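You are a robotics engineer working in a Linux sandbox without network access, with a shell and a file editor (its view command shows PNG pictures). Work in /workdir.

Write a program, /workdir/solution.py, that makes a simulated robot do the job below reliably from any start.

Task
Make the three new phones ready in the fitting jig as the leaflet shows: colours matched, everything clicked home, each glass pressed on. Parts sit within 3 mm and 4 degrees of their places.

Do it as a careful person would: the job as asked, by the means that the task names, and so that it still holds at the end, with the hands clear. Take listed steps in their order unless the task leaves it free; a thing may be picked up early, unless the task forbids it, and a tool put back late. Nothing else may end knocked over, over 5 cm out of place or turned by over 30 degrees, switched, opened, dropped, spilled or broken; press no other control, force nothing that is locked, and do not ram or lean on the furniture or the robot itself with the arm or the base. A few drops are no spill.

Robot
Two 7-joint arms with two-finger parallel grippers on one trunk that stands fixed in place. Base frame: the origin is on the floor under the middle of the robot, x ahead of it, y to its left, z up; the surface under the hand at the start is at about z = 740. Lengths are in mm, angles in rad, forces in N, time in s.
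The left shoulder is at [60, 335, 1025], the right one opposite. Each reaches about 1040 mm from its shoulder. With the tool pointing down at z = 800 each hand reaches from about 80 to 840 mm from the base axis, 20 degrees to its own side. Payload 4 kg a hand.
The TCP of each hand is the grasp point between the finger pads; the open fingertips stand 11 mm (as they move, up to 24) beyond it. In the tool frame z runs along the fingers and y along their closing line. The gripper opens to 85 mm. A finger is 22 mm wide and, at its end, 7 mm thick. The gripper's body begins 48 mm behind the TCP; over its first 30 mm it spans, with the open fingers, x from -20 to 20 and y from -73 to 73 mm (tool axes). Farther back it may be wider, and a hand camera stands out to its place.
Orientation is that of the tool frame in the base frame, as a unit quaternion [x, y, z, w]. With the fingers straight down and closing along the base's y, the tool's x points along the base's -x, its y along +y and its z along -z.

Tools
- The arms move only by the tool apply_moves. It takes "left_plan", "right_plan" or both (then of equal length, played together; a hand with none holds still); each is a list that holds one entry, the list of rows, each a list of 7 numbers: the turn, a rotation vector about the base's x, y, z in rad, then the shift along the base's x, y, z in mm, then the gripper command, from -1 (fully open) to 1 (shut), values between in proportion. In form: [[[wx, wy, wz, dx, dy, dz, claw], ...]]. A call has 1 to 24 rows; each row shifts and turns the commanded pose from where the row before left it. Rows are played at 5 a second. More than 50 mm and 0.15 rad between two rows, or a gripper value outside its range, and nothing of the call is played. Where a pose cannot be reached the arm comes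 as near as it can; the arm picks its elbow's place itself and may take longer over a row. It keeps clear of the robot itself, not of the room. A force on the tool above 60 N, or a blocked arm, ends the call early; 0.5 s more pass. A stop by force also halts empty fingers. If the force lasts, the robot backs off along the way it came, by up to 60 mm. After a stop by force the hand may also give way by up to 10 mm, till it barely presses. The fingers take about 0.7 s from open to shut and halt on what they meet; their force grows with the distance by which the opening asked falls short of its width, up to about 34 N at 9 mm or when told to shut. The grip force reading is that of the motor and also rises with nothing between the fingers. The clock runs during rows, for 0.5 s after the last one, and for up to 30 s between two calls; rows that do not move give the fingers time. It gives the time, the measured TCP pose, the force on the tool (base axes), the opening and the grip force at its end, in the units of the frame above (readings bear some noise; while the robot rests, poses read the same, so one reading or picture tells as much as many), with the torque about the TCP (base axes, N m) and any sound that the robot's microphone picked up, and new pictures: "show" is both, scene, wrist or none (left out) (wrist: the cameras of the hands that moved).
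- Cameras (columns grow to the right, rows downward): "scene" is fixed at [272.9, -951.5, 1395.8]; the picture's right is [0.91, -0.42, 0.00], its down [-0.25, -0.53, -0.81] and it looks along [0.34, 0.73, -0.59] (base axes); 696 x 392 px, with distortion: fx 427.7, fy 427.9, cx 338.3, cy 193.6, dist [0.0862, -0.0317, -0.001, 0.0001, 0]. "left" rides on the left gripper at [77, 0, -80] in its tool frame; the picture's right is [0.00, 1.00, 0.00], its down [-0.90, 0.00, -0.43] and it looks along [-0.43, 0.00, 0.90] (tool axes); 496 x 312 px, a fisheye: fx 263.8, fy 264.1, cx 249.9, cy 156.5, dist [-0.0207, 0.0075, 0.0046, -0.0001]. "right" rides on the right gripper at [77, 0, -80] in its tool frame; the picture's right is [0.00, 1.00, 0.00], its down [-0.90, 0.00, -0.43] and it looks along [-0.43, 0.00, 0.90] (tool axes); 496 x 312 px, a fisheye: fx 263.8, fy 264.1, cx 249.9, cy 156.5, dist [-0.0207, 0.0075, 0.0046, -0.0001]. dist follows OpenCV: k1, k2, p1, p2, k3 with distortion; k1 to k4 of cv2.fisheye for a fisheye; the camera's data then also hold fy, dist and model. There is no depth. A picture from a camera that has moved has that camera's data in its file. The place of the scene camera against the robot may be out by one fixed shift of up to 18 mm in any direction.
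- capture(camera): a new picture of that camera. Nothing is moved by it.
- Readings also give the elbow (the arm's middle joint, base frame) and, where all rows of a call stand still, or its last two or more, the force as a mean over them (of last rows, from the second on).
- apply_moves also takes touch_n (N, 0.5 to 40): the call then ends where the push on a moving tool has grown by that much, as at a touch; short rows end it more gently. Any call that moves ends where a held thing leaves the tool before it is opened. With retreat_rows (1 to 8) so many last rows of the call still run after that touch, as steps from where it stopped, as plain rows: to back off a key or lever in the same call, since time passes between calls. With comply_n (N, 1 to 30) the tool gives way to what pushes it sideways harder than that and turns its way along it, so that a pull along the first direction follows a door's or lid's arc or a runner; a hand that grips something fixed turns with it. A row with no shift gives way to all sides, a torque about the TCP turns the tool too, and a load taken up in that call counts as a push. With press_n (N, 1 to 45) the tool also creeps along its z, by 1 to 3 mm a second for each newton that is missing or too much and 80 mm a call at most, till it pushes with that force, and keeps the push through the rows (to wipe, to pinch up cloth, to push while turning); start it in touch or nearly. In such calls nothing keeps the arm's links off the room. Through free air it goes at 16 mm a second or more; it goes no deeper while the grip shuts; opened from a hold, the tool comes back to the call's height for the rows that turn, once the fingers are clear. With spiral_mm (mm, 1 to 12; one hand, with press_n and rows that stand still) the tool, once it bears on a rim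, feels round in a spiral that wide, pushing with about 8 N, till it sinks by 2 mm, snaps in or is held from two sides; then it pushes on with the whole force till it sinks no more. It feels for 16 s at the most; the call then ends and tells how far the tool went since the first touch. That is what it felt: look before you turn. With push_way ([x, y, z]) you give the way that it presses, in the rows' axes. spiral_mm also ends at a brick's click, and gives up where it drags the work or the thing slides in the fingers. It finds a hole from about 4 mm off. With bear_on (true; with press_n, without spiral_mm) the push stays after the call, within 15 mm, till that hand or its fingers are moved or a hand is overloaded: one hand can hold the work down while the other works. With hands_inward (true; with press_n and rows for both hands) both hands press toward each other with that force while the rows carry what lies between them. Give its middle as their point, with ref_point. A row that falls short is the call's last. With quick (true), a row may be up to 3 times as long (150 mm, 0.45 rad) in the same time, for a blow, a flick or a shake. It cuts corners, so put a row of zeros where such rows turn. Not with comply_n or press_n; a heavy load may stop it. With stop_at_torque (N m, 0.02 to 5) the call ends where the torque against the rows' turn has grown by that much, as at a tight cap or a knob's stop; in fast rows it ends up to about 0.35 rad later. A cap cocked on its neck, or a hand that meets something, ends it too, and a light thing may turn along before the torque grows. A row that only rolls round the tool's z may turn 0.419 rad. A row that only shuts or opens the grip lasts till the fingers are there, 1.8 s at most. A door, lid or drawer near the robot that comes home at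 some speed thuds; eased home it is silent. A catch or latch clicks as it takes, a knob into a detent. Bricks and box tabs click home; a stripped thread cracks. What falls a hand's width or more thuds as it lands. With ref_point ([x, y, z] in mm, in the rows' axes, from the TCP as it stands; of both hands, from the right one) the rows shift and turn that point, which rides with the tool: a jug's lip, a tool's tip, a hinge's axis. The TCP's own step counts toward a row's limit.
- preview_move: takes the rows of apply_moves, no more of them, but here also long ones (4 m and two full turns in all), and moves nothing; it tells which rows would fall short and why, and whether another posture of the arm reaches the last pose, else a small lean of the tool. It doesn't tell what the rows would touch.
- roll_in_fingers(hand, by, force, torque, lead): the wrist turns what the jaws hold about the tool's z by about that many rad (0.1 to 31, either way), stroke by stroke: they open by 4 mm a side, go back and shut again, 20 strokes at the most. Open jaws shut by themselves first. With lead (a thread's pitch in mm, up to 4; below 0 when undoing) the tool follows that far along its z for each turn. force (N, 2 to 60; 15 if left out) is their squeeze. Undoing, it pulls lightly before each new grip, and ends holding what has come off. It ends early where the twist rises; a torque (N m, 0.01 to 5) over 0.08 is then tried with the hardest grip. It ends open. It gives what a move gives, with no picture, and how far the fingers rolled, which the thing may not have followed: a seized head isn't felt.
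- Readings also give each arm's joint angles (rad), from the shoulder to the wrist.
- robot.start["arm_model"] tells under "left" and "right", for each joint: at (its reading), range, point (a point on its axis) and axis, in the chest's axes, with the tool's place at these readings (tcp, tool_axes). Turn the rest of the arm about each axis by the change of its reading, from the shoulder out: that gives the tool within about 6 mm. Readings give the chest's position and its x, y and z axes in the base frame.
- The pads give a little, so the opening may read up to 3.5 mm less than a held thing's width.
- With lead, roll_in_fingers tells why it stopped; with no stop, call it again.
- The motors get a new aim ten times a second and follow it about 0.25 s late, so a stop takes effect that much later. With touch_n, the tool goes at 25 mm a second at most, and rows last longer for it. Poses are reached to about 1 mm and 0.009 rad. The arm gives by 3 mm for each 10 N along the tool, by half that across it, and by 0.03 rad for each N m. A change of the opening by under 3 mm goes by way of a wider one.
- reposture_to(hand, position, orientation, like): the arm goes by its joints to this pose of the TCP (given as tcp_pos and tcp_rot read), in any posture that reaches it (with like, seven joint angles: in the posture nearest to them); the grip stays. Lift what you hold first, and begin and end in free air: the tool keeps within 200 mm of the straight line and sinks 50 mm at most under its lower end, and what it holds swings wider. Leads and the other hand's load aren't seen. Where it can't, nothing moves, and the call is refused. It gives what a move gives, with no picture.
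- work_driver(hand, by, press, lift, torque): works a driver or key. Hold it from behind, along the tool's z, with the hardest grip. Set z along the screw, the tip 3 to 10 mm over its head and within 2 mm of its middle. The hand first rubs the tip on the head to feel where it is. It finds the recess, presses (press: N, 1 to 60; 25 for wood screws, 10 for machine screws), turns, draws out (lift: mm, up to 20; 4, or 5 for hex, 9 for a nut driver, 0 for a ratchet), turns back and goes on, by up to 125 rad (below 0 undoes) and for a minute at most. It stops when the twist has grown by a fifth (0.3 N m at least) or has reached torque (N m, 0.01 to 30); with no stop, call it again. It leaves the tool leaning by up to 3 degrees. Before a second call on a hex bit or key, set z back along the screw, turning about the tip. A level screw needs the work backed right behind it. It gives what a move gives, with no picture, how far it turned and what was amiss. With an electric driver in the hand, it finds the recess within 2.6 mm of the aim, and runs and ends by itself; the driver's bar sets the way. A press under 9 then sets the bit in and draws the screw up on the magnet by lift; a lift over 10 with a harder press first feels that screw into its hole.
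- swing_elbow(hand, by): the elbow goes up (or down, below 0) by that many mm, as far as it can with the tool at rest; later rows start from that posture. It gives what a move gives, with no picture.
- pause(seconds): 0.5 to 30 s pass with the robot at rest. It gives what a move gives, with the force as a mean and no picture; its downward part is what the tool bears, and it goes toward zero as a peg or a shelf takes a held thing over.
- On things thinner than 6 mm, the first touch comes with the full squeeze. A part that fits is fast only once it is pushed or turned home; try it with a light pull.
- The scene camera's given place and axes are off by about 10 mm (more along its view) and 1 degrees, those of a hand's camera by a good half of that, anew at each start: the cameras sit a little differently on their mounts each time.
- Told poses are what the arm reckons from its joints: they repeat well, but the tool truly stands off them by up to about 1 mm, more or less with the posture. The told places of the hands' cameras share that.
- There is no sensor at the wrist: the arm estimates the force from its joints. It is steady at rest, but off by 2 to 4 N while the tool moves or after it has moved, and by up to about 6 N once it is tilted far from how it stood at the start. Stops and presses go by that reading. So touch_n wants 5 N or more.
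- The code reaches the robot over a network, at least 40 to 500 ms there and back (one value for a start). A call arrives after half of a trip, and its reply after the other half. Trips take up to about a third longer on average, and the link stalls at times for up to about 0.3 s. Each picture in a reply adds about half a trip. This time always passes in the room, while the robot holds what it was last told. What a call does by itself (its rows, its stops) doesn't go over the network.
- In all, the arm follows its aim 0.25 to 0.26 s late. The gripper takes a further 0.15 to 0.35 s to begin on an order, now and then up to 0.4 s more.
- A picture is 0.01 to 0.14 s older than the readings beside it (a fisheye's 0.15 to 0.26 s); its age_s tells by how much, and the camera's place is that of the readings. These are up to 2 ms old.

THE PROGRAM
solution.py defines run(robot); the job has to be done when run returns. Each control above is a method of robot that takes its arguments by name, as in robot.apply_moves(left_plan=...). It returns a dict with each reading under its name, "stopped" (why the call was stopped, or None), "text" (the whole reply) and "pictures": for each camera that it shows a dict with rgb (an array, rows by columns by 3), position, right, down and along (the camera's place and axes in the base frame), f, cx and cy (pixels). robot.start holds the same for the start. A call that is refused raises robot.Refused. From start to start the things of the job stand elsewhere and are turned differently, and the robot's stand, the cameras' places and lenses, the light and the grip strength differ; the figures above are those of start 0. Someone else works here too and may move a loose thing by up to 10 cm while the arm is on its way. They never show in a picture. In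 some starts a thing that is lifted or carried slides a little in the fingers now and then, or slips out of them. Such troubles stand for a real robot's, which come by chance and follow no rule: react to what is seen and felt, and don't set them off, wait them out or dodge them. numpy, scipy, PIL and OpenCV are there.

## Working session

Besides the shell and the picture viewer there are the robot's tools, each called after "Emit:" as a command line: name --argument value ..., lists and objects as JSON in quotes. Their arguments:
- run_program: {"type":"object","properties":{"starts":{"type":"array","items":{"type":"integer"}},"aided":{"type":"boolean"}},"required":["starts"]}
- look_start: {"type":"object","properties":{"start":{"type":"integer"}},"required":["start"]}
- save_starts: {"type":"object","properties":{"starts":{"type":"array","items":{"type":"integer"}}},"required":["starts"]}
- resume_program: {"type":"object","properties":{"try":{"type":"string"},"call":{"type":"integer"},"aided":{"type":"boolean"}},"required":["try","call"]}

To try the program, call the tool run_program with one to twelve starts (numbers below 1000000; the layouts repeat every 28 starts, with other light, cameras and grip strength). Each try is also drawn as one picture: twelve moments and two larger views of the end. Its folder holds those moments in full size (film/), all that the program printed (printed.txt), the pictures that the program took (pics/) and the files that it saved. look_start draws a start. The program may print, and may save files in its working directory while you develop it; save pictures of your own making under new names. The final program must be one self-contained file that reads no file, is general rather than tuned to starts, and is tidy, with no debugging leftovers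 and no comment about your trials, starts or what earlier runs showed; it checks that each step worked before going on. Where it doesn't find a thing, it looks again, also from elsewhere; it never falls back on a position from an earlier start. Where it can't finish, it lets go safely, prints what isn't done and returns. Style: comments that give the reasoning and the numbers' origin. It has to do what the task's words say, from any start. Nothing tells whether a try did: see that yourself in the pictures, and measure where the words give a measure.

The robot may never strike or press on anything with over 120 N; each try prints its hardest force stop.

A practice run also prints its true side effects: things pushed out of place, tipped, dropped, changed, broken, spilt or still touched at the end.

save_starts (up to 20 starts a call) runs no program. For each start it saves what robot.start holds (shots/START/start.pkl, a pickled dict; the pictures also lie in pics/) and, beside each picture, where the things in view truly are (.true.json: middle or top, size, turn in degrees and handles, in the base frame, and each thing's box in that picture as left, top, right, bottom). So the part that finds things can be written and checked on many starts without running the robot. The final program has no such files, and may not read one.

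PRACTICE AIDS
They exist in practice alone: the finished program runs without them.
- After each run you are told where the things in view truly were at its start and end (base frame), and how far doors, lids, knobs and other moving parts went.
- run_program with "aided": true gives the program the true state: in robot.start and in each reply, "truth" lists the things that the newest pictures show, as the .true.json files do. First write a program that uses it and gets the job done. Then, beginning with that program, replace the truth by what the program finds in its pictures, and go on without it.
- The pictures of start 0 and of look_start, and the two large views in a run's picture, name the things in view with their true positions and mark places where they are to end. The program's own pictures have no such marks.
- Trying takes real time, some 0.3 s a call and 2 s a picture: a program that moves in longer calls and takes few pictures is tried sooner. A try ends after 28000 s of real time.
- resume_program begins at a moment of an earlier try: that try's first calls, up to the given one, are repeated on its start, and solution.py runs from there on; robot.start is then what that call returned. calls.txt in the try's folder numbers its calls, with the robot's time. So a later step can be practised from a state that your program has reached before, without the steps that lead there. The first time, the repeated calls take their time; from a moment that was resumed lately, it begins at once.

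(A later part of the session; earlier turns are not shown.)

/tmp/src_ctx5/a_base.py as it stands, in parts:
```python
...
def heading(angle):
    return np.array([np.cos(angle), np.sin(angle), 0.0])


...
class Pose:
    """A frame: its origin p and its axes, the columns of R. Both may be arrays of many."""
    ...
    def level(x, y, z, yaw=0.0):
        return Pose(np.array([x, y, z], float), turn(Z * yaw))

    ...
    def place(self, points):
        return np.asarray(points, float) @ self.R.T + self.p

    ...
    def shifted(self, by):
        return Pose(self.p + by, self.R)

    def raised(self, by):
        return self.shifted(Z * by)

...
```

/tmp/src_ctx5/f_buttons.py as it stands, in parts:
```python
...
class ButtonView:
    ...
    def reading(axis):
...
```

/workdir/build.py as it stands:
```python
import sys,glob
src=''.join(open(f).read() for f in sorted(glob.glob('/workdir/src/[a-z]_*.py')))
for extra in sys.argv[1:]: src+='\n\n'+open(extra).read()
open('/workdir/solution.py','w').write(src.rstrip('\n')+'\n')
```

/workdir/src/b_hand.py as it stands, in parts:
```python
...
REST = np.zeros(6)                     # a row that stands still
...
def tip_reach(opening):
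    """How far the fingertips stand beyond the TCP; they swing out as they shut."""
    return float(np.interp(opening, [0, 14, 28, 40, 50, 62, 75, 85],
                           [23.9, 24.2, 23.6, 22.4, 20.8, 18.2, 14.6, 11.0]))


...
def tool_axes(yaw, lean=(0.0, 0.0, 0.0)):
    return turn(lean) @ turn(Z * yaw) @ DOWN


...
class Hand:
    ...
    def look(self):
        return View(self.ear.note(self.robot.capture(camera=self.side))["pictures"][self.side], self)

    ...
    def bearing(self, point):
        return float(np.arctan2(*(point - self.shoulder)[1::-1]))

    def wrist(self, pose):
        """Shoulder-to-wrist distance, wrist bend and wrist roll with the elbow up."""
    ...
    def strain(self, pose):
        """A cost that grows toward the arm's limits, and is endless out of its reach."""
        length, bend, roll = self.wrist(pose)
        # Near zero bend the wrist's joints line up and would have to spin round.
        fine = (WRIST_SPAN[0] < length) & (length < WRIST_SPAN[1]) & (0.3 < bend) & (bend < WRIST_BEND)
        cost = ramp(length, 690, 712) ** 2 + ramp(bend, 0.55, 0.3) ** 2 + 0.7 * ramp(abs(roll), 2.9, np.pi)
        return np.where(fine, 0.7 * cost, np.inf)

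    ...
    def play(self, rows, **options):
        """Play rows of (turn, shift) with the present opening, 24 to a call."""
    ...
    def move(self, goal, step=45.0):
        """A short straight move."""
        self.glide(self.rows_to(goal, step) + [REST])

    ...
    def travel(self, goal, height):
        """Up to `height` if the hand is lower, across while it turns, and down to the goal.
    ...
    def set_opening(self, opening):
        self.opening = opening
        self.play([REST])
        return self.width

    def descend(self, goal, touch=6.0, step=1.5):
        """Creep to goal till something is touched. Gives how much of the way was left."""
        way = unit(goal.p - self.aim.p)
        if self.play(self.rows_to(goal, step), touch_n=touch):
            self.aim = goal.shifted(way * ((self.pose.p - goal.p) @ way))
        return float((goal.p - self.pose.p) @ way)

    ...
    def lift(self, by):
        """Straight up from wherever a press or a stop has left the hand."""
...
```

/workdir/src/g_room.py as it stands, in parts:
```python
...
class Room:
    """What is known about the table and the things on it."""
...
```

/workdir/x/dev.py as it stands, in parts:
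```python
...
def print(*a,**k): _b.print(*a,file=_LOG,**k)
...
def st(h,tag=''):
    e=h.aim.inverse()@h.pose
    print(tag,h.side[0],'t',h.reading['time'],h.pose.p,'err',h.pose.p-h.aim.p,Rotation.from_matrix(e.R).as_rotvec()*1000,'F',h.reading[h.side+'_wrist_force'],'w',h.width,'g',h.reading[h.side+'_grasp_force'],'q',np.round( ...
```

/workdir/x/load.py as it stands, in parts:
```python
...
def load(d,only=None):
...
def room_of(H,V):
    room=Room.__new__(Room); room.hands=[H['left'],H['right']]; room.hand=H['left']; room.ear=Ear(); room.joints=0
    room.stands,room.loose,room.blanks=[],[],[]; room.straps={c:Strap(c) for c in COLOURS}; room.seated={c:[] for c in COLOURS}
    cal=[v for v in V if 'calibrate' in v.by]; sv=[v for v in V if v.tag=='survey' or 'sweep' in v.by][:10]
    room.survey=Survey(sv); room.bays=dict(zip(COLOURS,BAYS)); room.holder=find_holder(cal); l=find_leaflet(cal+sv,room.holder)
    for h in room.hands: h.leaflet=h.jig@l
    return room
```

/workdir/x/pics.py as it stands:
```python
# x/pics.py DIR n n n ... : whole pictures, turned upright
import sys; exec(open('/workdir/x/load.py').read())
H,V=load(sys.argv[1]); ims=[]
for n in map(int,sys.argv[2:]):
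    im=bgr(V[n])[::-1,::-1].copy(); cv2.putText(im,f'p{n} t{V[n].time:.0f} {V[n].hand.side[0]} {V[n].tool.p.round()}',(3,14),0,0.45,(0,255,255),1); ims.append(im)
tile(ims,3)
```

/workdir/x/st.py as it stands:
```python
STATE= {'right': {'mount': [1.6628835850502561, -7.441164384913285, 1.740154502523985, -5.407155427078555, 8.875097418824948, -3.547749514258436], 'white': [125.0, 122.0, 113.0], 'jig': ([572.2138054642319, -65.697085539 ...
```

View /workdir/runs/021_start75/film.png

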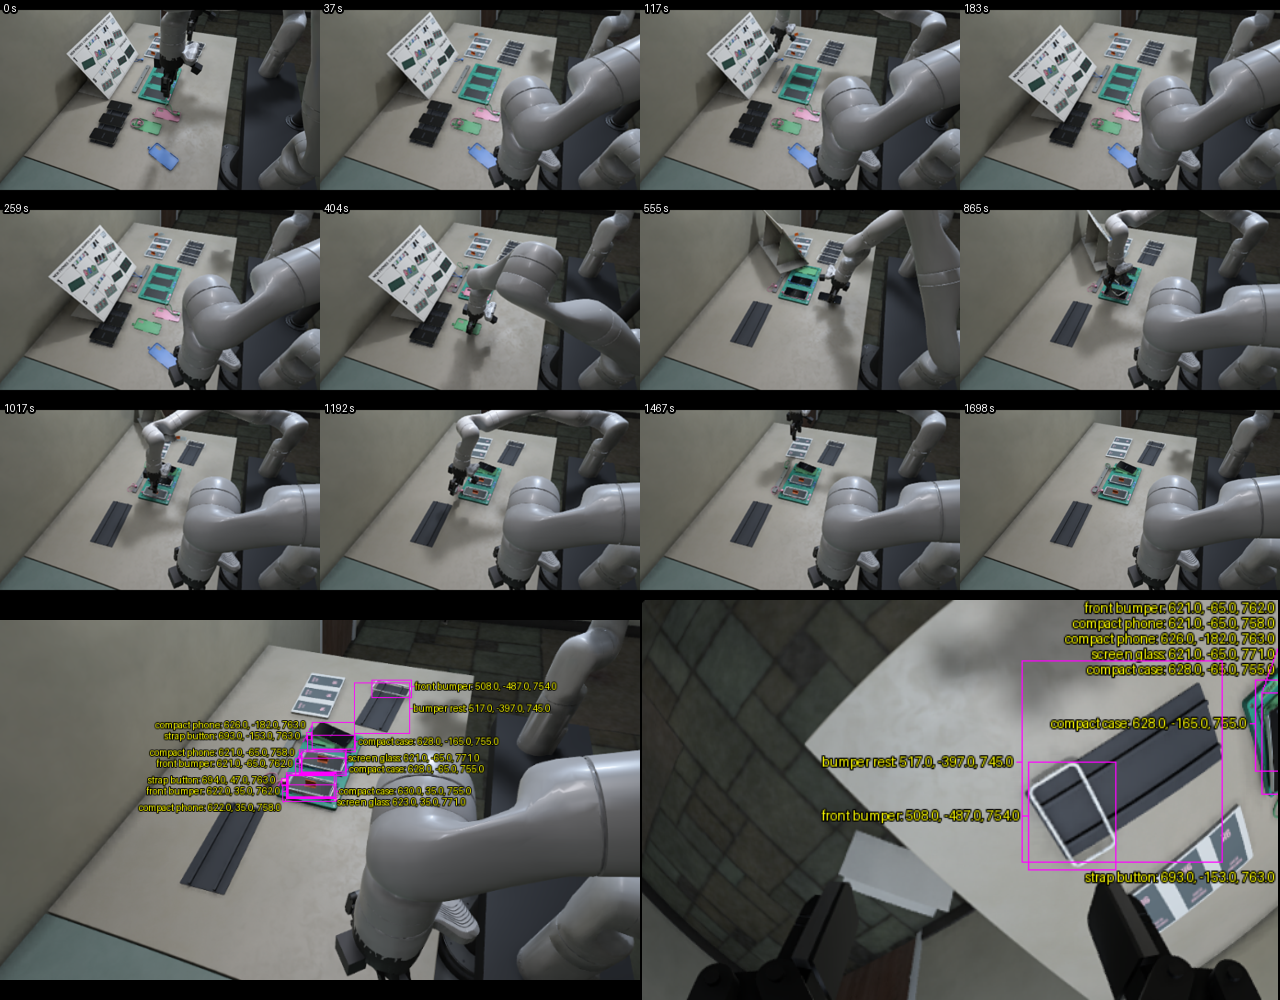

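```bash
cd /workdir; sed -n 1,32p runs/021_start75/log.txt | cut -c1-170; python3 x/pics.py runs/021_start75 24 25 26 27 28 29; cp v/m.png v/m1.png; grep -E "^==|button score" runs/021_start73/log.txt | head -24 | cut -c1-150;  grep -E "^==|button score" runs/021_start61/log.txt | head -14 | cut -c1-150
```

```text
== park blue t=70.2 pic 24
   p24 button score 0.66 near [ 805. -218.] [ 799.5 -218.7  755.2] y0.1 t16.9| true-est [ 0.6 -1.3 -2.3] yaw 8 tilt 12
   plan right pick 22 put 7 goal [744.4 -64.8 757. ] y0.0 t0.0
   took w13.9
      >> r t 144.2 [742.3 -66.5 783.6] ['TOUCH']
   hole at [-0.2  0.1  2.6]
   release [744.4 -64.5 759.6] y-0.1 t0.5 F [0.4, -0.7, 0.7] w13.9 joints 0
   p28 button score 0.52 near [744.4 -64.5] [745.9 -64.3 754.7] y15.0 t6.3| true-est [-1.2 -0.8  2.3] yaw 9 tilt 2
== park pink t=161.2 pic 31
   p31 button score 0.55 near [637. 238.] [637.8 236.5 752. ] y160.3 t48.8| true-est [ 0.2 -0.5 -1. ] yaw 162 tilt 51
   plan right pick 26 put 22 goal [744.2  20.2 757. ] y0.0 t0.0
   took w13.9
      >> r t 211.3 [742.8  12.4 780.9] ['TOUCH']
   hole at [ 0.5 -0.2  1.3]
   release [744.9  20.1 758.3] y0.0 t0.5 F [2.1, 0.1, 1.5] w13.9 joints 0
   p35 button score 0.61 near [744.9  20.1] [742.3  21.  759.4] y-15.1 t4.9| true-est [ 1.5 -1.1 -2.4] yaw 0 tilt 0
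== park green t=227.9 pic 38
   p38 button score 0.36 near [520. 100.] [467.8 130.3 756.3] y44.4 t12.1| true-est [ 1.4  1.3 -1.4] yaw 28 tilt 2
   p41 button score 0.60 near [467.8 130.3] [468.1 131.2 757. ] y15.0 t0.3| true-est [ 0.8 -0.2 -2. ] yaw 28 tilt 2
   plan right pick 7 put 7 goal [ 744.7 -149.8  757. ] y0.0 t0.0
   took w13.6
      >> r t 284.8 [ 743.7 -151.9  788.3] ['TOUCH']
      >> r t 290.7 [ 743.  -153.4  789.8] ['TOUCH']
      >> r t 296.6 [ 744.  -150.9  789.1] ['TOUCH']
      >> r t 303.6 [ 741.7 -151.7  784.1] ['TOUCH']
   hole at [-1.7  0.4  3.1]
   release [ 743.  -149.3  760.1] y0.1 t0.1 F [0.0, -0.7, 0.7] w13.6 joints 0
   p45 button score 0.61 near [ 743.  -149.3] [ 743.7 -149.3  758.1] y30.1 t5.8| true-est [-1.  -0.8 -1.2] yaw 14 tilt 0
== pink case -> pink t=321.3 pic 48
   p48 find True pink case [523.8 143.8 737. ] y1.9 t1.0 | true-est [-2.3 -2.1  2.7] yaw 2 tilt 0
   took right w62.1 pitch 0 tool yaw 2 pink case [522.1 143.9 740. ] y2.0 t0.0 | true-est [-0.6 -2.2 -0.5] yaw 2 tilt 0
   p50 in hand [-1.   0.5  0.9] [  0.1  -7.1 -16.6] | true-est [ 0.5 -1.1 -0.8] yaw -1 tilt 0
== park pink t=86.8 pic 24
   p24 button score 0.63 near [620.5 128.5] [620.2 130.1 753.5] y-90.0 t2.2| true-est [-1.4 -0.1 -0.6] yaw 269 tilt 0
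   p28 button score 0.62 near [694.   21.7] [694.8  20.7 756.9] y-15.0 t3.2| true-est [-1.  -0.6  0.1] yaw -4 tilt 0
== park blue t=183.5 pic 31
   p31 button score 0.51 near [557.5 139. ] [555.1 140.2 751.6] y167.5 t49.4| true-est [ 0.  -0.  -0.6] yaw 166 tilt 52
   p35 button score 0.51 near [691.2 -64.8] [684.8 -74.2 757.8] y-64.5 t95.4| true-est [-0.9  0.  -1.1] yaw 45 tilt 90
   p39 button score 0.59 near [695.4 -64.1] [699.7 -49.4 757.4] y-158.2 t83.9| true-est [-0.1 -1.6 -0.1] yaw -84 tilt 90
   p43 button score 0.50 near [696.  -66.2] [705.7 -72.9 756.6] y-139.5 t84.9| true-est [-0.3 -0.9  0.7] yaw 143 tilt 90
   p47 button score 0.60 near [420.5 -60.1] [423.1 -57.8 748. ] y112.0 t94.1| true-est [-0.1 -0.8 -1.2] yaw 9 tilt 90
   p51 button score 0.50 near [694.5 -68.2] [704.3 -80.4 756.9] y152.0 t87.7| true-est [-0.2 -0.7  0.3] yaw 134 tilt 91
== park green t=539.3 pic 55
   p55 button score 0.46 near [562.   92.5] [548.   94.2 750.6] y106.2 t52.2| true-est [-0.3 -1.4 -0.8] yaw 111 tilt 51
== park green t=578.1 pic 59
   p59 button score 0.47 near [548.   94.2] [548.4  93.9 750.1] y82.5 t54.9| true-est [-0.7 -1.1 -0.4] yaw 112 tilt 51
   p63 button score 0.54 near [ 419.8 -140.3] [ 421.9 -173.   746.2] y-158.8 t88.5| true-est [-1.6 -0.7  0.9] yaw -64 tilt 90
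   p67 button score 0.58 near [ 694.6 -148.9] [ 692.7 -152.2  759. ] y27.4 t25.7| true-est [-0.7 -1.1 -0.3] yaw 33 tilt 23
   p71 button score 0.62 near [ 694.8 -149.3] [ 694.2 -149.5  757.8] y-0.1 t7.0| true-est [-0.6 -0.6 -0.8] yaw 4 tilt 0
== pink case -> pink t=772.6 pic 74
== blue case -> blue t=805.3 pic 78
== green case -> green t=859.1 pic 82
== phone -> pink t=896.5 pic 86
== phone -> blue t=933.0 pic 90
== phone -> blue t=955.6 pic 92
== phone -> blue t=993.8 pic 95
== park pink t=85.5 pic 24
   p24 button score 0.59 near [646.  155.5] [639.4 160.4 754.8] y45.0 t1.9| true-est [ 0.6  0.7 -0.8] yaw -52 tilt 0
   p28 button score 0.62 near [743.5  69.7] [743.9  69.7 757.5] y-105.0 t3.9| true-est [-0.   0.4 -0.6] yaw 264 tilt 0
   p32 button score 0.62 near [743.8  70. ] [744.4  69.9 757.1] y15.1 t6.4| true-est [-0.8  0.2 -0.1] yaw 0 tilt 0
== park green t=218.2 pic 35
   p35 button score 0.52 near [ 523. -104.] [ 523.5 -104.   747.2] y-128.1 t89.6| true-est [ 0.1 -0.2 -0.2] yaw 143 tilt 90
   p39 button score 0.53 near [ 439.9 -119.1] [ 441.2 -119.8  746.8] y-84.9 t94.0| true-est [-0.2 -0.4 -0. ] yaw 3 tilt 90
   p43 button score 0.55 near [ 441.5 -119.5] [ 442.6 -118.   747.8] y-90.8 t94.3| true-est [ 0.4 -0.  -1. ] yaw 2 tilt 90
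   p47 button score 0.50 near [ 744.4 -103.8] [ 739.9 -116.4  760.6] y6.6 t52.7| true-est [ 0.8  0.1 -1.8] yaw -5 tilt 52
   p51 button score 0.62 near [ 744.3 -100.2] [ 745.1 -100.5  757.2] y30.0 t4.7| true-est [-0.3  0.3 -0.3] yaw 19 tilt 0
== park blue t=411.9 pic 54
   p54 button score 0.66 near [515.5  17.5] [509.4  14.7 753.2] y-150.1 t3.9| true-est [-0.5  0.2 -0.2] yaw 212 tilt 1
   p58 button score 0.66 near [742.2 -16.1] [743.3 -16.  757.2] y-15.1 t5.0| true-est [-0.5  0.9 -0.3] yaw 7 tilt 0
== pink case -> pink t=482.5 pic 61
```

View /workdir/v/m1.png

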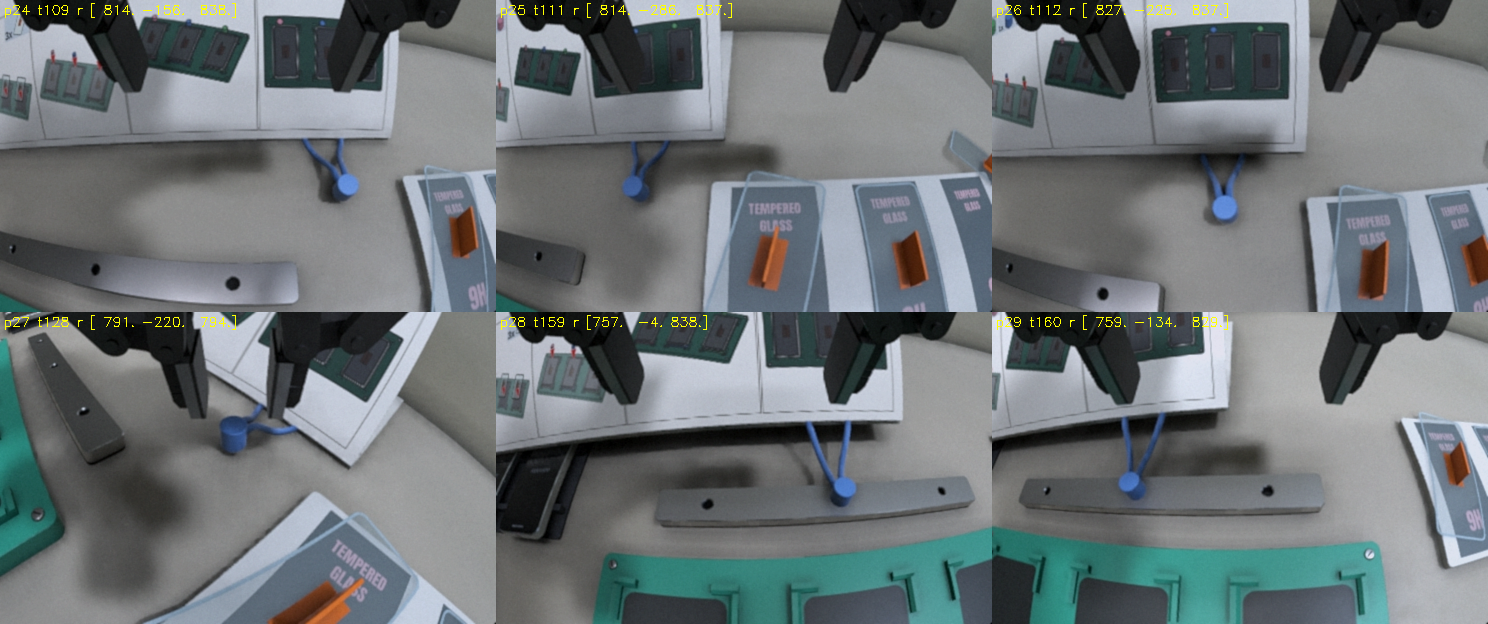

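```bash
cd /workdir; cat x/state.py; ls x; sed -n 56,75p runs/021_start75/calls.txt | tr '\n' ';'; python3 - <<'E'
import pickle
x=pickle.load(open('runs/021_start75/p026.pkl','rb'))
for t in x['truth']: print(t)
E
```

```text
# usage: python3 x/state.py RUNDIR N  -> prints a literal with the hands' calibration as of picture N
import sys,pickle,glob,numpy as np
d,n=sys.argv[1],int(sys.argv[2]); S={}
for k in range(n+1):
    x=pickle.load(open(f'{d}/p{k:03d}.pkl','rb'))
    if x['jig'] is not None: S[x['side']]=dict(mount=x['mount'].tolist(),white=x['white'].tolist(),jig=(x['jig'][0].tolist(),x['jig'][1].tolist()))
print('STATE=',S)
btn.pkl
collect.py
dev.py
exp_glass.py
exp_holder.py
exp_tug.py
load.py
mkbtn.py
ov.sh
pics.py
st.py
state.py
tr.py
trace.py
56 105.4 s apply_moves;57 109.2 s apply_moves;58 109.2 s capture;59 110.8 s apply_moves;60 110.8 s capture;61 112.1 s apply_moves;62 112.2 s capture;63 116.9 s apply_moves;64 122.2 s apply_moves;65 127.7 s apply_moves;66 127.8 s capture;67 128.9 s apply_moves;68 131.1 s apply_moves;69 132.4 s apply_moves;70 133.4 s apply_moves;71 136.8 s apply_moves;72 138.3 s apply_moves;73 139.2 s apply_moves;74 140.2 s apply_moves;75 144.2 s apply_moves;{'name': 'compact case', 'centre': [529.0, 142.0, 743.0], 'size': [62.0, 142.0, 7.0], 'yaw': -88.0, 'tilt': 0, 'foot_top_z': [740.0, 747.0]}
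{'name': 'screen glass', 'centre': [756.0, -304.0, 757.0], 'size': [52.0, 117.0, 19.0], 'yaw': 75.0, 'tilt': 0, 'foot_top_z': [748.0, 767.0]}
{'name': 'compact case', 'centre': [484.0, 354.0, 743.0], 'size': [62.0, 142.0, 7.0], 'yaw': -112.0, 'tilt': 0, 'foot_top_z': [740.0, 747.0]}
{'name': 'screen glass', 'centre': [746.0, -389.0, 757.0], 'size': [52.0, 117.0, 19.0], 'yaw': -90.0, 'tilt': 0, 'foot_top_z': [748.0, 767.0]}
{'name': 'compact case', 'centre': [599.0, 238.0, 743.0], 'size': [62.0, 142.0, 7.0], 'yaw': -91.0, 'tilt': 0, 'foot_top_z': [740.0, 747.0]}
{'name': 'screen glass', 'centre': [810.0, -529.0, 754.0], 'size': [52.0, 117.0, 19.0], 'yaw': -46.0, 'tilt': 11, 'foot_top_z': [740.0, 768.0]}
{'name': 'compact phone', 'centre': [761.0, 354.0, 755.0], 'size': [57.0, 122.0, 8.0], 'yaw': -88.0, 'tilt': 0, 'foot_top_z': [751.0, 759.0]}
{'name': 'front bumper', 'centre': [526.0, -308.0, 754.0], 'size': [62.0, 127.0, 5.0], 'yaw': -96.0, 'tilt': 0, 'foot_top_z': [751.0, 756.0]}
{'name': 'strap button', 'centre': [639.0, 238.0, 749.0], 'size': [14.0, 14.0, 20.0], 'yaw': 72.0, 'tilt': 51, 'foot_top_z': [737.0, 761.0]}
{'name': 'compact phone', 'centre': [765.0, 266.0, 755.0], 'size': [57.0, 122.0, 8.0], 'yaw': -88.0, 'tilt': 0, 'foot_top_z': [751.0, 759.0]}
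{'name': 'front bumper', 'centre': [518.0, -397.0, 754.0], 'size': [62.0, 127.0, 5.0], 'yaw': -96.0, 'tilt': 0, 'foot_top_z': [751.0, 756.0]}
{'name': 'strap button', 'centre': [801.0, -220.0, 750.0], 'size': [14.0, 14.0, 20.0], 'yaw': -82.0, 'tilt': 12, 'foot_top_z': [739.0, 762.0]}
{'name': 'compact phone', 'centre': [768.0, 178.0, 755.0], 'size': [57.0, 122.0, 8.0], 'yaw': -88.0, 'tilt': 0, 'foot_top_z': [751.0, 759.0]}
{'name': 'front bumper', 'centre': [509.0, -487.0, 754.0], 'size': [62.0, 127.0, 5.0], 'yaw': -96.0, 'tilt': 0, 'foot_top_z': [751.0, 756.0]}
{'name': 'strap button', 'centre': [469.0, 131.0, 752.0], 'size': [14.0, 14.0, 20.0], 'yaw': -62.0, 'tilt': 2, 'foot_top_z': [741.0, 762.0]}
{'name': 'hand strap', 'centre': [851.0, -216.0, 746.0], 'corners': [[805.0, -216.0, 752.0], [806.0, -222.0, 753.0], [889.0, -224.0, 746.0], [888.0, -204.0, 745.0]], 'top_z': 754.0}
```

```bash
cd /workdir; python3 -c "
import cv2,glob,numpy as np
a=cv2.imread('runs/021_start57/film/08_1045s.png')[40:260,100:400]
b=cv2.imread('runs/021_start75/film/06_555s.png')[0:220,180:480]
c=cv2.imread('runs/021_start75/film/03_183s.png')[40:260,70:370]
d=cv2.imread('runs/021_start57/film/09_1224s.png')[40:260,100:400]
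ims=[cv2.resize(i,None,fx=2.2,fy=2.2,interpolation=cv2.INTER_CUBIC) for i in (a,b,c,d)]
cv2.imwrite('v/m.png',np.vstack([np.hstack(ims[:2]),np.hstack(ims[2:])]))
"
```

```text
(no output)
```

View /workdir/v/m.png

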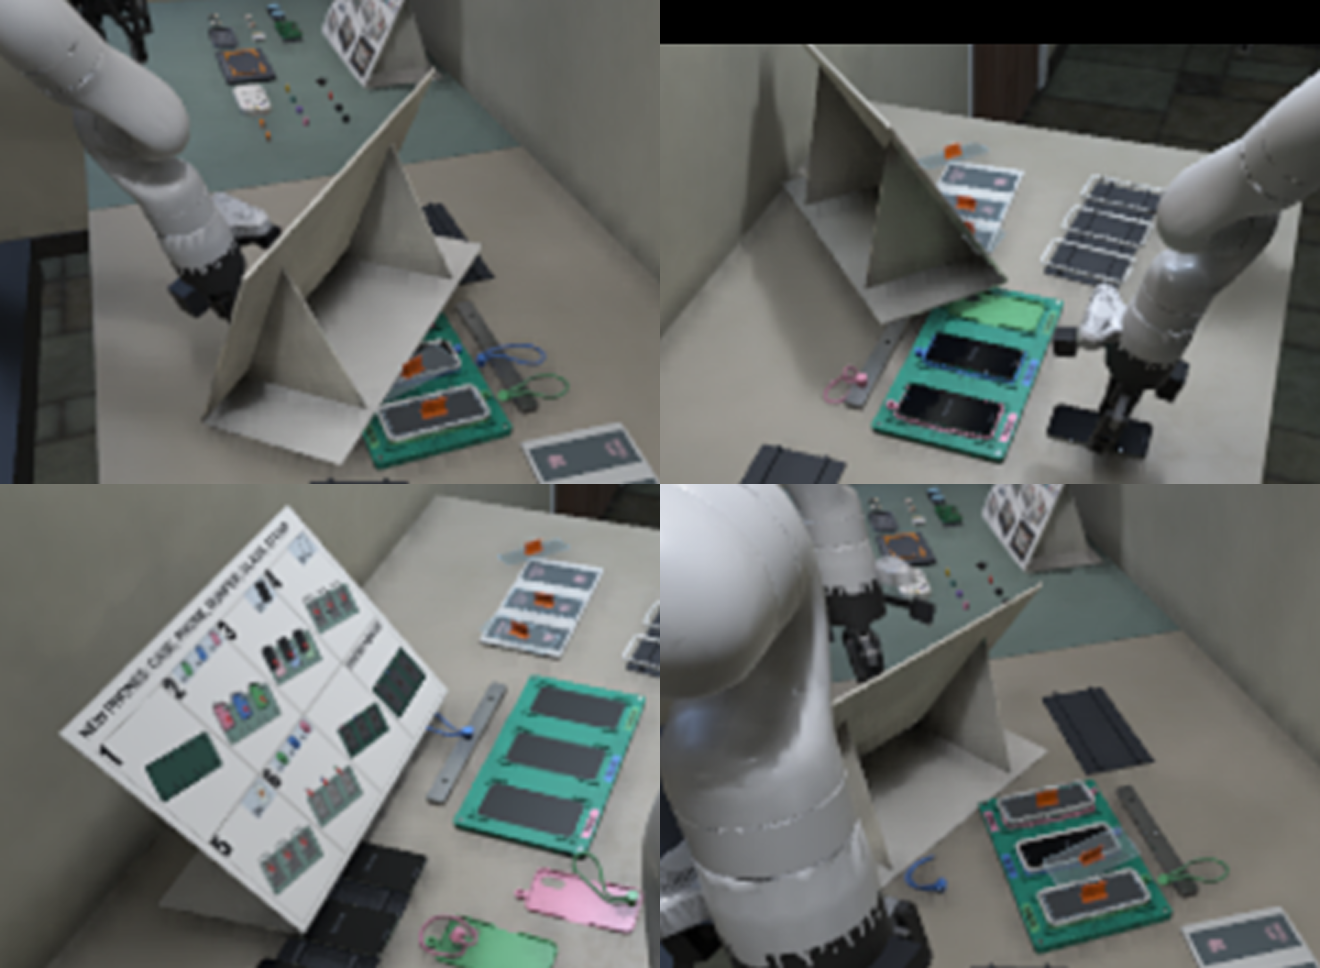

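```bash
cd /workdir; cat x/exp_tug.py | head -40; python3 x/state.py runs/021_start75 26 > x/st.py; cat x/st.py | cut -c1-300; cat > t8.py <<'E'
exec(open('/workdir/x/load.py').read())
H,V=load('runs/021_start75'); room=room_of(H,V); print(H['right'].leaflet.p,H['right'].leaflet.yaw,H['right'].jig.p)
E
python3 t8.py
```

```text
def _F(h): return np.array(h.reading[h.side+'_wrist_force'])
def _truth(h,c):
    v=h.look()
    print('      truth p%d'%v.n,' | '.join(f"{t['name'].split()[-1]} {[int(x) for x in t['centre']]} y{t['yaw']:.0f} t{t['tilt']} z{t.get('foot_top_z')}" for t in v.truth or [] if flat_distance(t['centre'],c)<45))
_so=Hand.set_opening
def _set_opening(self,o):
    w=_so(self,o)
    if o<60 and self.pose.p[2]<790:
        print('   opening',o,'->',w,'g',self.reading[self.side+'_grasp_force'],'F',_F(self),'T',self.reading[self.side+'_torque'],'pose',self.pose.p,'aim',self.aim.p,self.pose.R[:,2]*57)
        if o==56: _truth(self,self.pose.p)
    return w
Hand.set_opening=_set_opening
def tug(h,tag):
    z0=h.pose.p[2]; out=[]
    for k in range(45):
        h.play([[0,0,0,0,0,0.8],REST])
        out.append(f"{h.pose.p[2]-z0:.1f}:{_F(h)[2]:.1f}")
        if h.pose.p[2]>z0+5: break
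    print('   tug',tag,' '.join(out)); h.resync()
def seat(room,part,colour,forces):
    thing=min([t for t in room.loose if t.part.name==part.name],key=lambda t:t.pose.p[0]+abs(t.pose.p[1]))
    hold=take_part(room,thing,lambda hand: room.bay(hand,colour,part)); hand=hold.hand; goal=room.bay(hand,colour,part)
    tool=goal@hold.grip
    hand.travel(tool.raised(70),CARRY); _truth(hand,goal.p)
    hand.home_in(tool.raised(8)); hand.descend(tool.raised(-2),touch=5,step=1.2)
    print('   touch',hand.pose.p-tool.p)
    for f in forces:
        hand.press(f,rows=10); print('   pressed',f,hand.pose.p-tool.p,_F(hand),hand.width); 
        tug(hand,f"{part.name} {f}"); _truth(hand,goal.p)
        hand.home_in(tool.raised(5)); hand.descend(tool.raised(-2),touch=5,step=1.2)
    hand.press(part.push); let_go(hold); _truth(hand,goal.p)
    room.loose.remove(thing); room.seated[colour].append(part)
    return hand,goal
def assemble(room,undone):
    for part in [Case('pink'),Case('blue'),Phone(),Bumper(),Glass()]: room.search(part)
    persist(room,2,fit_part,Case('pink'),'pink')
    persist(room,3,fit_part,Case('blue'),'blue')
    seat(room,Phone(),'blue',[20]); seat(room,Bumper(),'blue',[16])
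    hand,goal=seat(room,Glass(),'blue',[10,25,45])
    for pt,f in (([0,29.3,2.2],8),([0,29.3,2.2],20),([61.8,0,2.2],20),([61.8,29,2.2],20)):
STATE= {'right': {'mount': [-2.8514129881066776, -4.225272179661272, 1.635866646846495, 9.006664506563876, -4.494202570113653, -3.713186700357031], 'white': [157.0, 157.0, 149.0], 'jig': ([622.4291242952246, -64.53714239346924, 752.0], [[0.9999981562831217, 0.001920268303497872, 0.0], [-0.0019202683
[848.4 -63.  740. ] -0.0019202694836422697 [622.4 -64.5 752. ]
```

```bash
cd /workdir; cat > x/exp_snag.py <<'E'
def _F(h): return np.array(h.reading[h.side+'_wrist_force'])
def setup(robot):
    room=Room(robot)
    for h in room.hands:
        s=STATE[h.side]; h.mount=np.array(s['mount']); h.white=np.array(s['white']); h.jig=Pose(*map(np.array,s['jig']))
        h.leaflet=h.jig@Pose.level(226,1.5,-12)
    return room
def scene(robot,tag):
    r=robot.capture(camera='scene'); cv2.imwrite(f'sc_{tag}.png',r['pictures']['scene']['rgb'][:,:,::-1])
    print('   ',tag,[ (t['centre'],t.get('corners')) for t in r.get('truth') or [] if t['name']=='hand strap'])
def run(robot):
    room=setup(robot); L,R=room.hands; R.opening=0.0
    scene(robot,'0')
    R.lift(8); st(R,'lifted'); R.look()
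    tip=L.leaflet.place([2+0.54*22,-70-L.leaflet.p[1],22])
    out=heading(L.bearing(tip))
    axes=tool_axes(L.bearing(tip),0.75*np.cross(out,Z))
    tool=Pose(tip-tip_reach(0)*axes[:,2]-9*X,axes); print(L.wrist(tool),L.strain(tool))
    L.set_opening(0.0); lf=L.leaflet; L.leaflet=None
    L.travel(tool.shifted(-60*axes[:,2]+20*Z),900); L.move(tool.raised(25),15); st(L,'above'); L.look()
    print(L.descend(tool.raised(-15),touch=5,step=2)); st(L,'touch'); L.look()
    L.play([REST]*8,press_n=20,push_way=[0.2,0,-0.98],bear_on=True); st(L,'pressed'); L.look(); scene(robot,'1')
    for k in range(16):
        s=R.play([[0,0,0,-2.5,0,0.3]]*2+[REST]*3); st(R,f'pull{k}'); print('      L',_F(L),s)
        if k%4==3: R.look(); scene(robot,f'p{k}')
        if np.linalg.norm(_F(R))>35 or s: break
    R.look(); L.look()
E
python3 build.py x/dev.py x/st.py x/exp_snag.py
```

```text
(no output)
```

Emit:
resume_program --try "021_start75" --call 69 --aided true

```text
start 75: the program ran to its end; ended at 175 s after 38 calls; force stops 0; side effects: fit button is still touched; fit leaflet is still touched; picture: runs/022_start75/film.png
truly, at the start (base frame, mm): compact case middle [529.0, 142.0, 743.0], turned -88.0 degrees; screen glass middle [756.0, -304.0, 757.0], turned 75.0 degrees; compact case middle [484.0, 354.0, 743.0], turned -112.0 degrees; screen glass middle [746.0, -389.0, 757.0], turned -90.0 degrees; compact case middle [599.0, 238.0, 743.0], turned -91.0 degrees; screen glass middle [810.0, -529.0, 754.0], turned -46.0 degrees; compact phone middle [761.0, 354.0, 755.0], turned -88.0 degrees; front bumper middle [526.0, -308.0, 754.0], turned -96.0 degrees; strap button middle [639.0, 238.0, 749.0], turned 72.0 degrees; compact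 phone middle [765.0, 266.0, 755.0], turned -88.0 degrees; front bumper middle [518.0, -397.0, 754.0], turned -96.0 degrees; strap button middle [801.0, -220.0, 750.0], turned -82.0 degrees; compact phone middle [768.0, 178.0, 755.0], turned -88.0 degrees; front bumper middle [509.0, -487.0, 754.0], turned -96.0 degrees; strap button middle [469.0, 131.0, 752.0], turned -62.0 degrees; hand strap middle [512.0, 115.0, 749.0]
truly, at the end (base frame, mm): compact case middle [529.0, 142.0, 743.0], turned -88.0 degrees; screen glass middle [756.0, -304.0, 757.0], turned 75.0 degrees; compact case middle [484.0, 354.0, 743.0], turned -112.0 degrees; screen glass middle [746.0, -389.0, 757.0], turned -90.0 degrees; compact case middle [599.0, 238.0, 743.0], turned -91.0 degrees; screen glass middle [810.0, -529.0, 754.0], turned -46.0 degrees; compact phone middle [761.0, 354.0, 755.0], turned -88.0 degrees; strap button middle [639.0, 238.0, 749.0], turned 72.0 degrees; compact phone middle [765.0, 266.0, 755.0], turned -88.0 degrees; strap button middle [720.0, -219.0, 768.0], turned -83.0 degrees; compact phone middle [768.0, 178.0, 755.0], turned -88.0 degrees; strap button middle [469.0, 131.0, 752.0], turned -62.0 degrees; hand strap middle [768.0, -213.0, 753.0]; strap holder middle [744.0, -65.0, 745.0], turned -90.0 degrees; leaflet middle [954.0, -69.0, 873.0], turned -90.0 degrees; glass stand middle [746.0, -389.0, 744.0], turned -90.0 degrees
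```

```bash
cd /workdir; cut -c1-190 runs/022_start75/log.txt | grep -v "^      L"; grep "^      L" runs/022_start75/log.txt | tr '\n' ' '; python3 x/pics.py runs/022_start75 0 1 3 4 5 7
```

```text
    0 [([851.0, -216.0, 747.0], [[805.0, -215.0, 752.0], [806.0, -221.0, 753.0], [889.0, -224.0, 746.0], [888.0, -204.0, 745.0]])]
lifted r t 133.5 [ 790.7 -220.5  785.5] err [0. 0. 0.] [0. 0. 0.] F [1.3, 0.4, -1.0] w 13.9 g 29.6 q [ 0.3  1.   0.3  1.2 -0.4  0.6 -2.2] yaw -5.50
(array(662.1), np.float64(0.2655446938476638), np.float64(3.121706776587554)) inf
above l t 141.7 [836.6 -62.8 803.2] err [0. 0. 0.] [0. 0. 0.] F [0.8, -1.1, -0.3] w 0.0 g 16.2 q [ 0.4  1.2 -0.3  0.9  0.6  0.3  2.7] yaw -0.47
      >> l t 145.9 [836.5 -62.5 775.9] ['TOUCH']
11.415111548681601
touch l t 145.9 [836.5 -62.5 775.9] err [-0.3  0.3 -0. ] [ 0.4 -5.4  4.6] F [-1.0, 0.3, 1.2] w 0.0 g 16.8 q [ 0.4  1.2 -0.3  0.9  0.6  0.3  2.7] yaw -0.47
      >> l t 148.1 [841.9 -66.  771.4] ['left_still pressing with: 20']
pressed l t 148.1 [841.9 -66.  771.4] err [ 5.1 -3.2 -4.5] [ 10.7 -23.9   2.5] F [-10.3, 2.0, 17.4] w 0.0 g 16.2 q [ 0.4  1.3 -0.3  0.9  0.6  0.3  2.7] yaw -0.47
    1 [([851.0, -217.0, 750.0], [[807.0, -217.0, 760.0], [807.0, -223.0, 761.0], [890.0, -225.0, 747.0], [888.0, -205.0, 746.0]])]
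      >> r t 149.8 [ 787.1 -220.9  786.4] ['left_still pressing with: 20']
pull0 r t 149.8 [ 787.1 -220.9  786.4] err [-3.6 -0.4  0.9] [ 3.3 -2.9 -0.3] F [7.1, 1.0, -1.8] w 13.9 g 29.4 q [ 0.3  1.   0.3  1.2 -0.4  0.6 -2.2] yaw -5.50
      >> r t 151.4 [ 782.4 -220.1  786.9] ['left_still pressing with: 20']
pull1 r t 151.4 [ 782.4 -220.1  786.9] err [-8.3  0.4  1.4] [ 4.1 -5.1 -0.9] F [6.3, 2.3, -1.7] w 13.9 g 29.6 q [ 0.3  1.   0.3  1.2 -0.4  0.6 -2.2] yaw -5.50
      >> r t 152.9 [ 776.9 -220.4  787.4] ['left_still pressing with: 20']
pull2 r t 152.9 [ 776.9 -220.4  787.4] err [-13.8   0.1   1.9] [ 3.3 -2.9 -0.3] F [5.8, 0.4, -0.6] w 13.9 g 29.6 q [ 0.3  1.   0.3  1.2 -0.4  0.6 -2.2] yaw -5.50
      >> r t 154.4 [ 772.7 -221.2  788.2] ['left_still pressing with: 20']
pull3 r t 154.4 [ 772.7 -221.2  788.2] err [-18.   -0.7   2.7] [ 5.2 -2.5 -1.4] F [6.8, 1.4, -0.9] w 13.9 g 29.5 q [ 0.3  1.   0.3  1.2 -0.4  0.6 -2.2] yaw -5.50
    p3 [([834.0, -217.0, 752.0], [[789.0, -223.0, 764.0], [868.0, -229.0, 748.0], [871.0, -205.0, 747.0], [789.0, -217.0, 763.0]])]
      >> r t 156.2 [ 766.4 -219.8  788.5] ['left_still pressing with: 20']
pull4 r t 156.2 [ 766.4 -219.8  788.5] err [-24.3   0.7   3. ] [ 1.9 -3.6  1.9] F [5.9, 0.7, -1.2] w 13.9 g 29.9 q [ 0.3  1.   0.3  1.3 -0.5  0.6 -2.2] yaw -5.50
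      >> r t 157.7 [ 763.  -220.8  789.8] ['left_still pressing with: 20']
pull5 r t 157.7 [ 763.  -220.8  789.8] err [-27.7  -0.3   4.3] [ 4.1 -5.1 -0.9] F [7.8, 0.7, -2.5] w 13.9 g 30.1 q [ 0.3  1.   0.3  1.3 -0.5  0.5 -2.2] yaw -5.50
      >> r t 159.3 [ 758.3 -220.4  790.2] ['left_still pressing with: 20']
pull6 r t 159.3 [ 758.3 -220.4  790.2] err [-32.4   0.1   4.7] [ 4.1 -5.1 -0.9] F [6.9, 0.5, -1.8] w 13.9 g 29.6 q [ 0.3  0.9  0.3  1.3 -0.5  0.5 -2.2] yaw -5.50
      >> r t 160.8 [ 753.  -220.6  790.9] ['left_still pressing with: 20']
pull7 r t 160.8 [ 753.  -220.6  790.9] err [-37.7  -0.1   5.4] [ 4.1 -5.1 -0.9] F [7.2, 0.8, -0.8] w 13.9 g 29.6 q [ 0.3  0.9  0.2  1.3 -0.5  0.5 -2.2] yaw -5.50
    p7 [([816.0, -217.0, 755.0], [[769.0, -217.0, 765.0], [769.0, -223.0, 767.0], [859.0, -221.0, 744.0], [856.0, -206.0, 743.0]])]
      >> r t 162.5 [ 747.8 -220.8  791.9] ['left_still pressing with: 20']
pull8 r t 162.5 [ 747.8 -220.8  791.9] err [-42.9  -0.3   6.4] [ 4.1 -5.1 -0.9] F [5.7, 0.4, -0.8] w 13.9 g 30.2 q [ 0.3  0.9  0.2  1.4 -0.5  0.5 -2.2] yaw -5.50
      >> r t 164.1 [ 743.9 -220.7  792.4] ['left_still pressing with: 20']
pull9 r t 164.1 [ 743.9 -220.7  792.4] err [-46.8  -0.2   6.9] [ 6.7 -6.1 -1.3] F [9.1, 1.4, -1.7] w 13.9 g 29.7 q [ 0.3  0.9  0.2  1.4 -0.5  0.5 -2.2] yaw -5.50
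      >> r t 165.6 [ 735.1 -220.1  792.8] ['left_still pressing with: 20']
pull10 r t 165.6 [ 735.1 -220.1  792.8] err [-55.6   0.4   7.3] [ 0.7 -1.8  0.1] F [1.0, 0.6, 0.2] w 13.9 g 30.0 q [ 0.3  0.9  0.2  1.4 -0.5  0.5 -2.2] yaw -5.50
      >> r t 167.9 [ 730.6 -220.3  793. ] ['left_still pressing with: 20']
pull11 r t 167.9 [ 730.6 -220.3  793. ] err [-60.1   0.2   7.5] [ 2.6 -1.1 -0.3] F [1.3, 0.6, 0.2] w 13.9 g 29.7 q [ 0.3  0.9  0.2  1.4 -0.5  0.5 -2.1] yaw -5.50
    p11 [([789.0, -213.0, 752.0], [[745.0, -215.0, 768.0], [746.0, -221.0, 769.0], [831.0, -212.0, 744.0], [831.0, -203.0, 745.0]])]
      >> r t 169.6 [ 725.9 -220.8  793.3] ['left_still pressing with: 20']
pull12 r t 169.6 [ 725.9 -220.8  793.3] err [-64.8  -0.3   7.8] [ 2.6 -1.1 -0.3] F [2.8, -0.2, -0.3] w 13.9 g 29.3 q [ 0.3  0.9  0.2  1.4 -0.5  0.5 -2.1] yaw -5.50
      >> r t 171.2 [ 721.  -220.4  794.4] ['left_still pressing with: 20']
pull13 r t 171.2 [ 721.  -220.4  794.4] err [-69.7   0.1   8.9] [ 2.6 -1.1 -0.3] F [2.3, -0.3, -0.1] w 13.9 g 29.8 q [ 0.3  0.9  0.2  1.5 -0.5  0.4 -2.1] yaw -5.50
      >> r t 172.7 [ 715.8 -219.9  794.2] ['left_still pressing with: 20']
pull14 r t 172.7 [ 715.8 -219.9  794.2] err [-74.9   0.6   8.7] [ 2.6 -1.1 -0.3] F [3.1, -0.1, -0.9] w 13.9 g 29.1 q [ 0.3  0.9  0.2  1.5 -0.5  0.4 -2.1] yaw -5.50
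      >> r t 174.3 [ 710.7 -220.1  795. ] ['left_still pressing with: 20']
pull15 r t 174.3 [ 710.7 -220.1  795. ] err [-80.    0.4   9.5] [ 2.6 -1.1 -0.3] F [2.3, 0.6, -0.5] w 13.9 g 29.8 q [ 0.3  0.9  0.2  1.5 -0.5  0.4 -2.1] yaw -5.50
    p15 [([768.0, -213.0, 753.0], [[725.0, -215.0, 770.0], [726.0, -221.0, 771.0], [813.0, -207.0, 745.0], [810.0, -202.0, 744.0]])]
      L [-10.3   2.   17.4] None       L [-10.3   2.   17.4] None       L [-10.3   2.   17.4] None       L [-10.3   2.   17.4] None       L [-10.3   2.   17.4] None       L [-10.3   2.   17.4] None       L [-10.3   2.   17.4] None       L [-10.3   2.   17.4] None       L [-10.3   2.   17.4] None       L [-10.3   2.   17.4] None       L [-10.3   2.   17.4] None       L [-10.3   2.   17.4] None       L [-10.3   2.   17.4] None       L [-10.3   2.   17.4] None       L [-10.3   2.   17.4] None       L [-10.3   2.   17.4] None 
```

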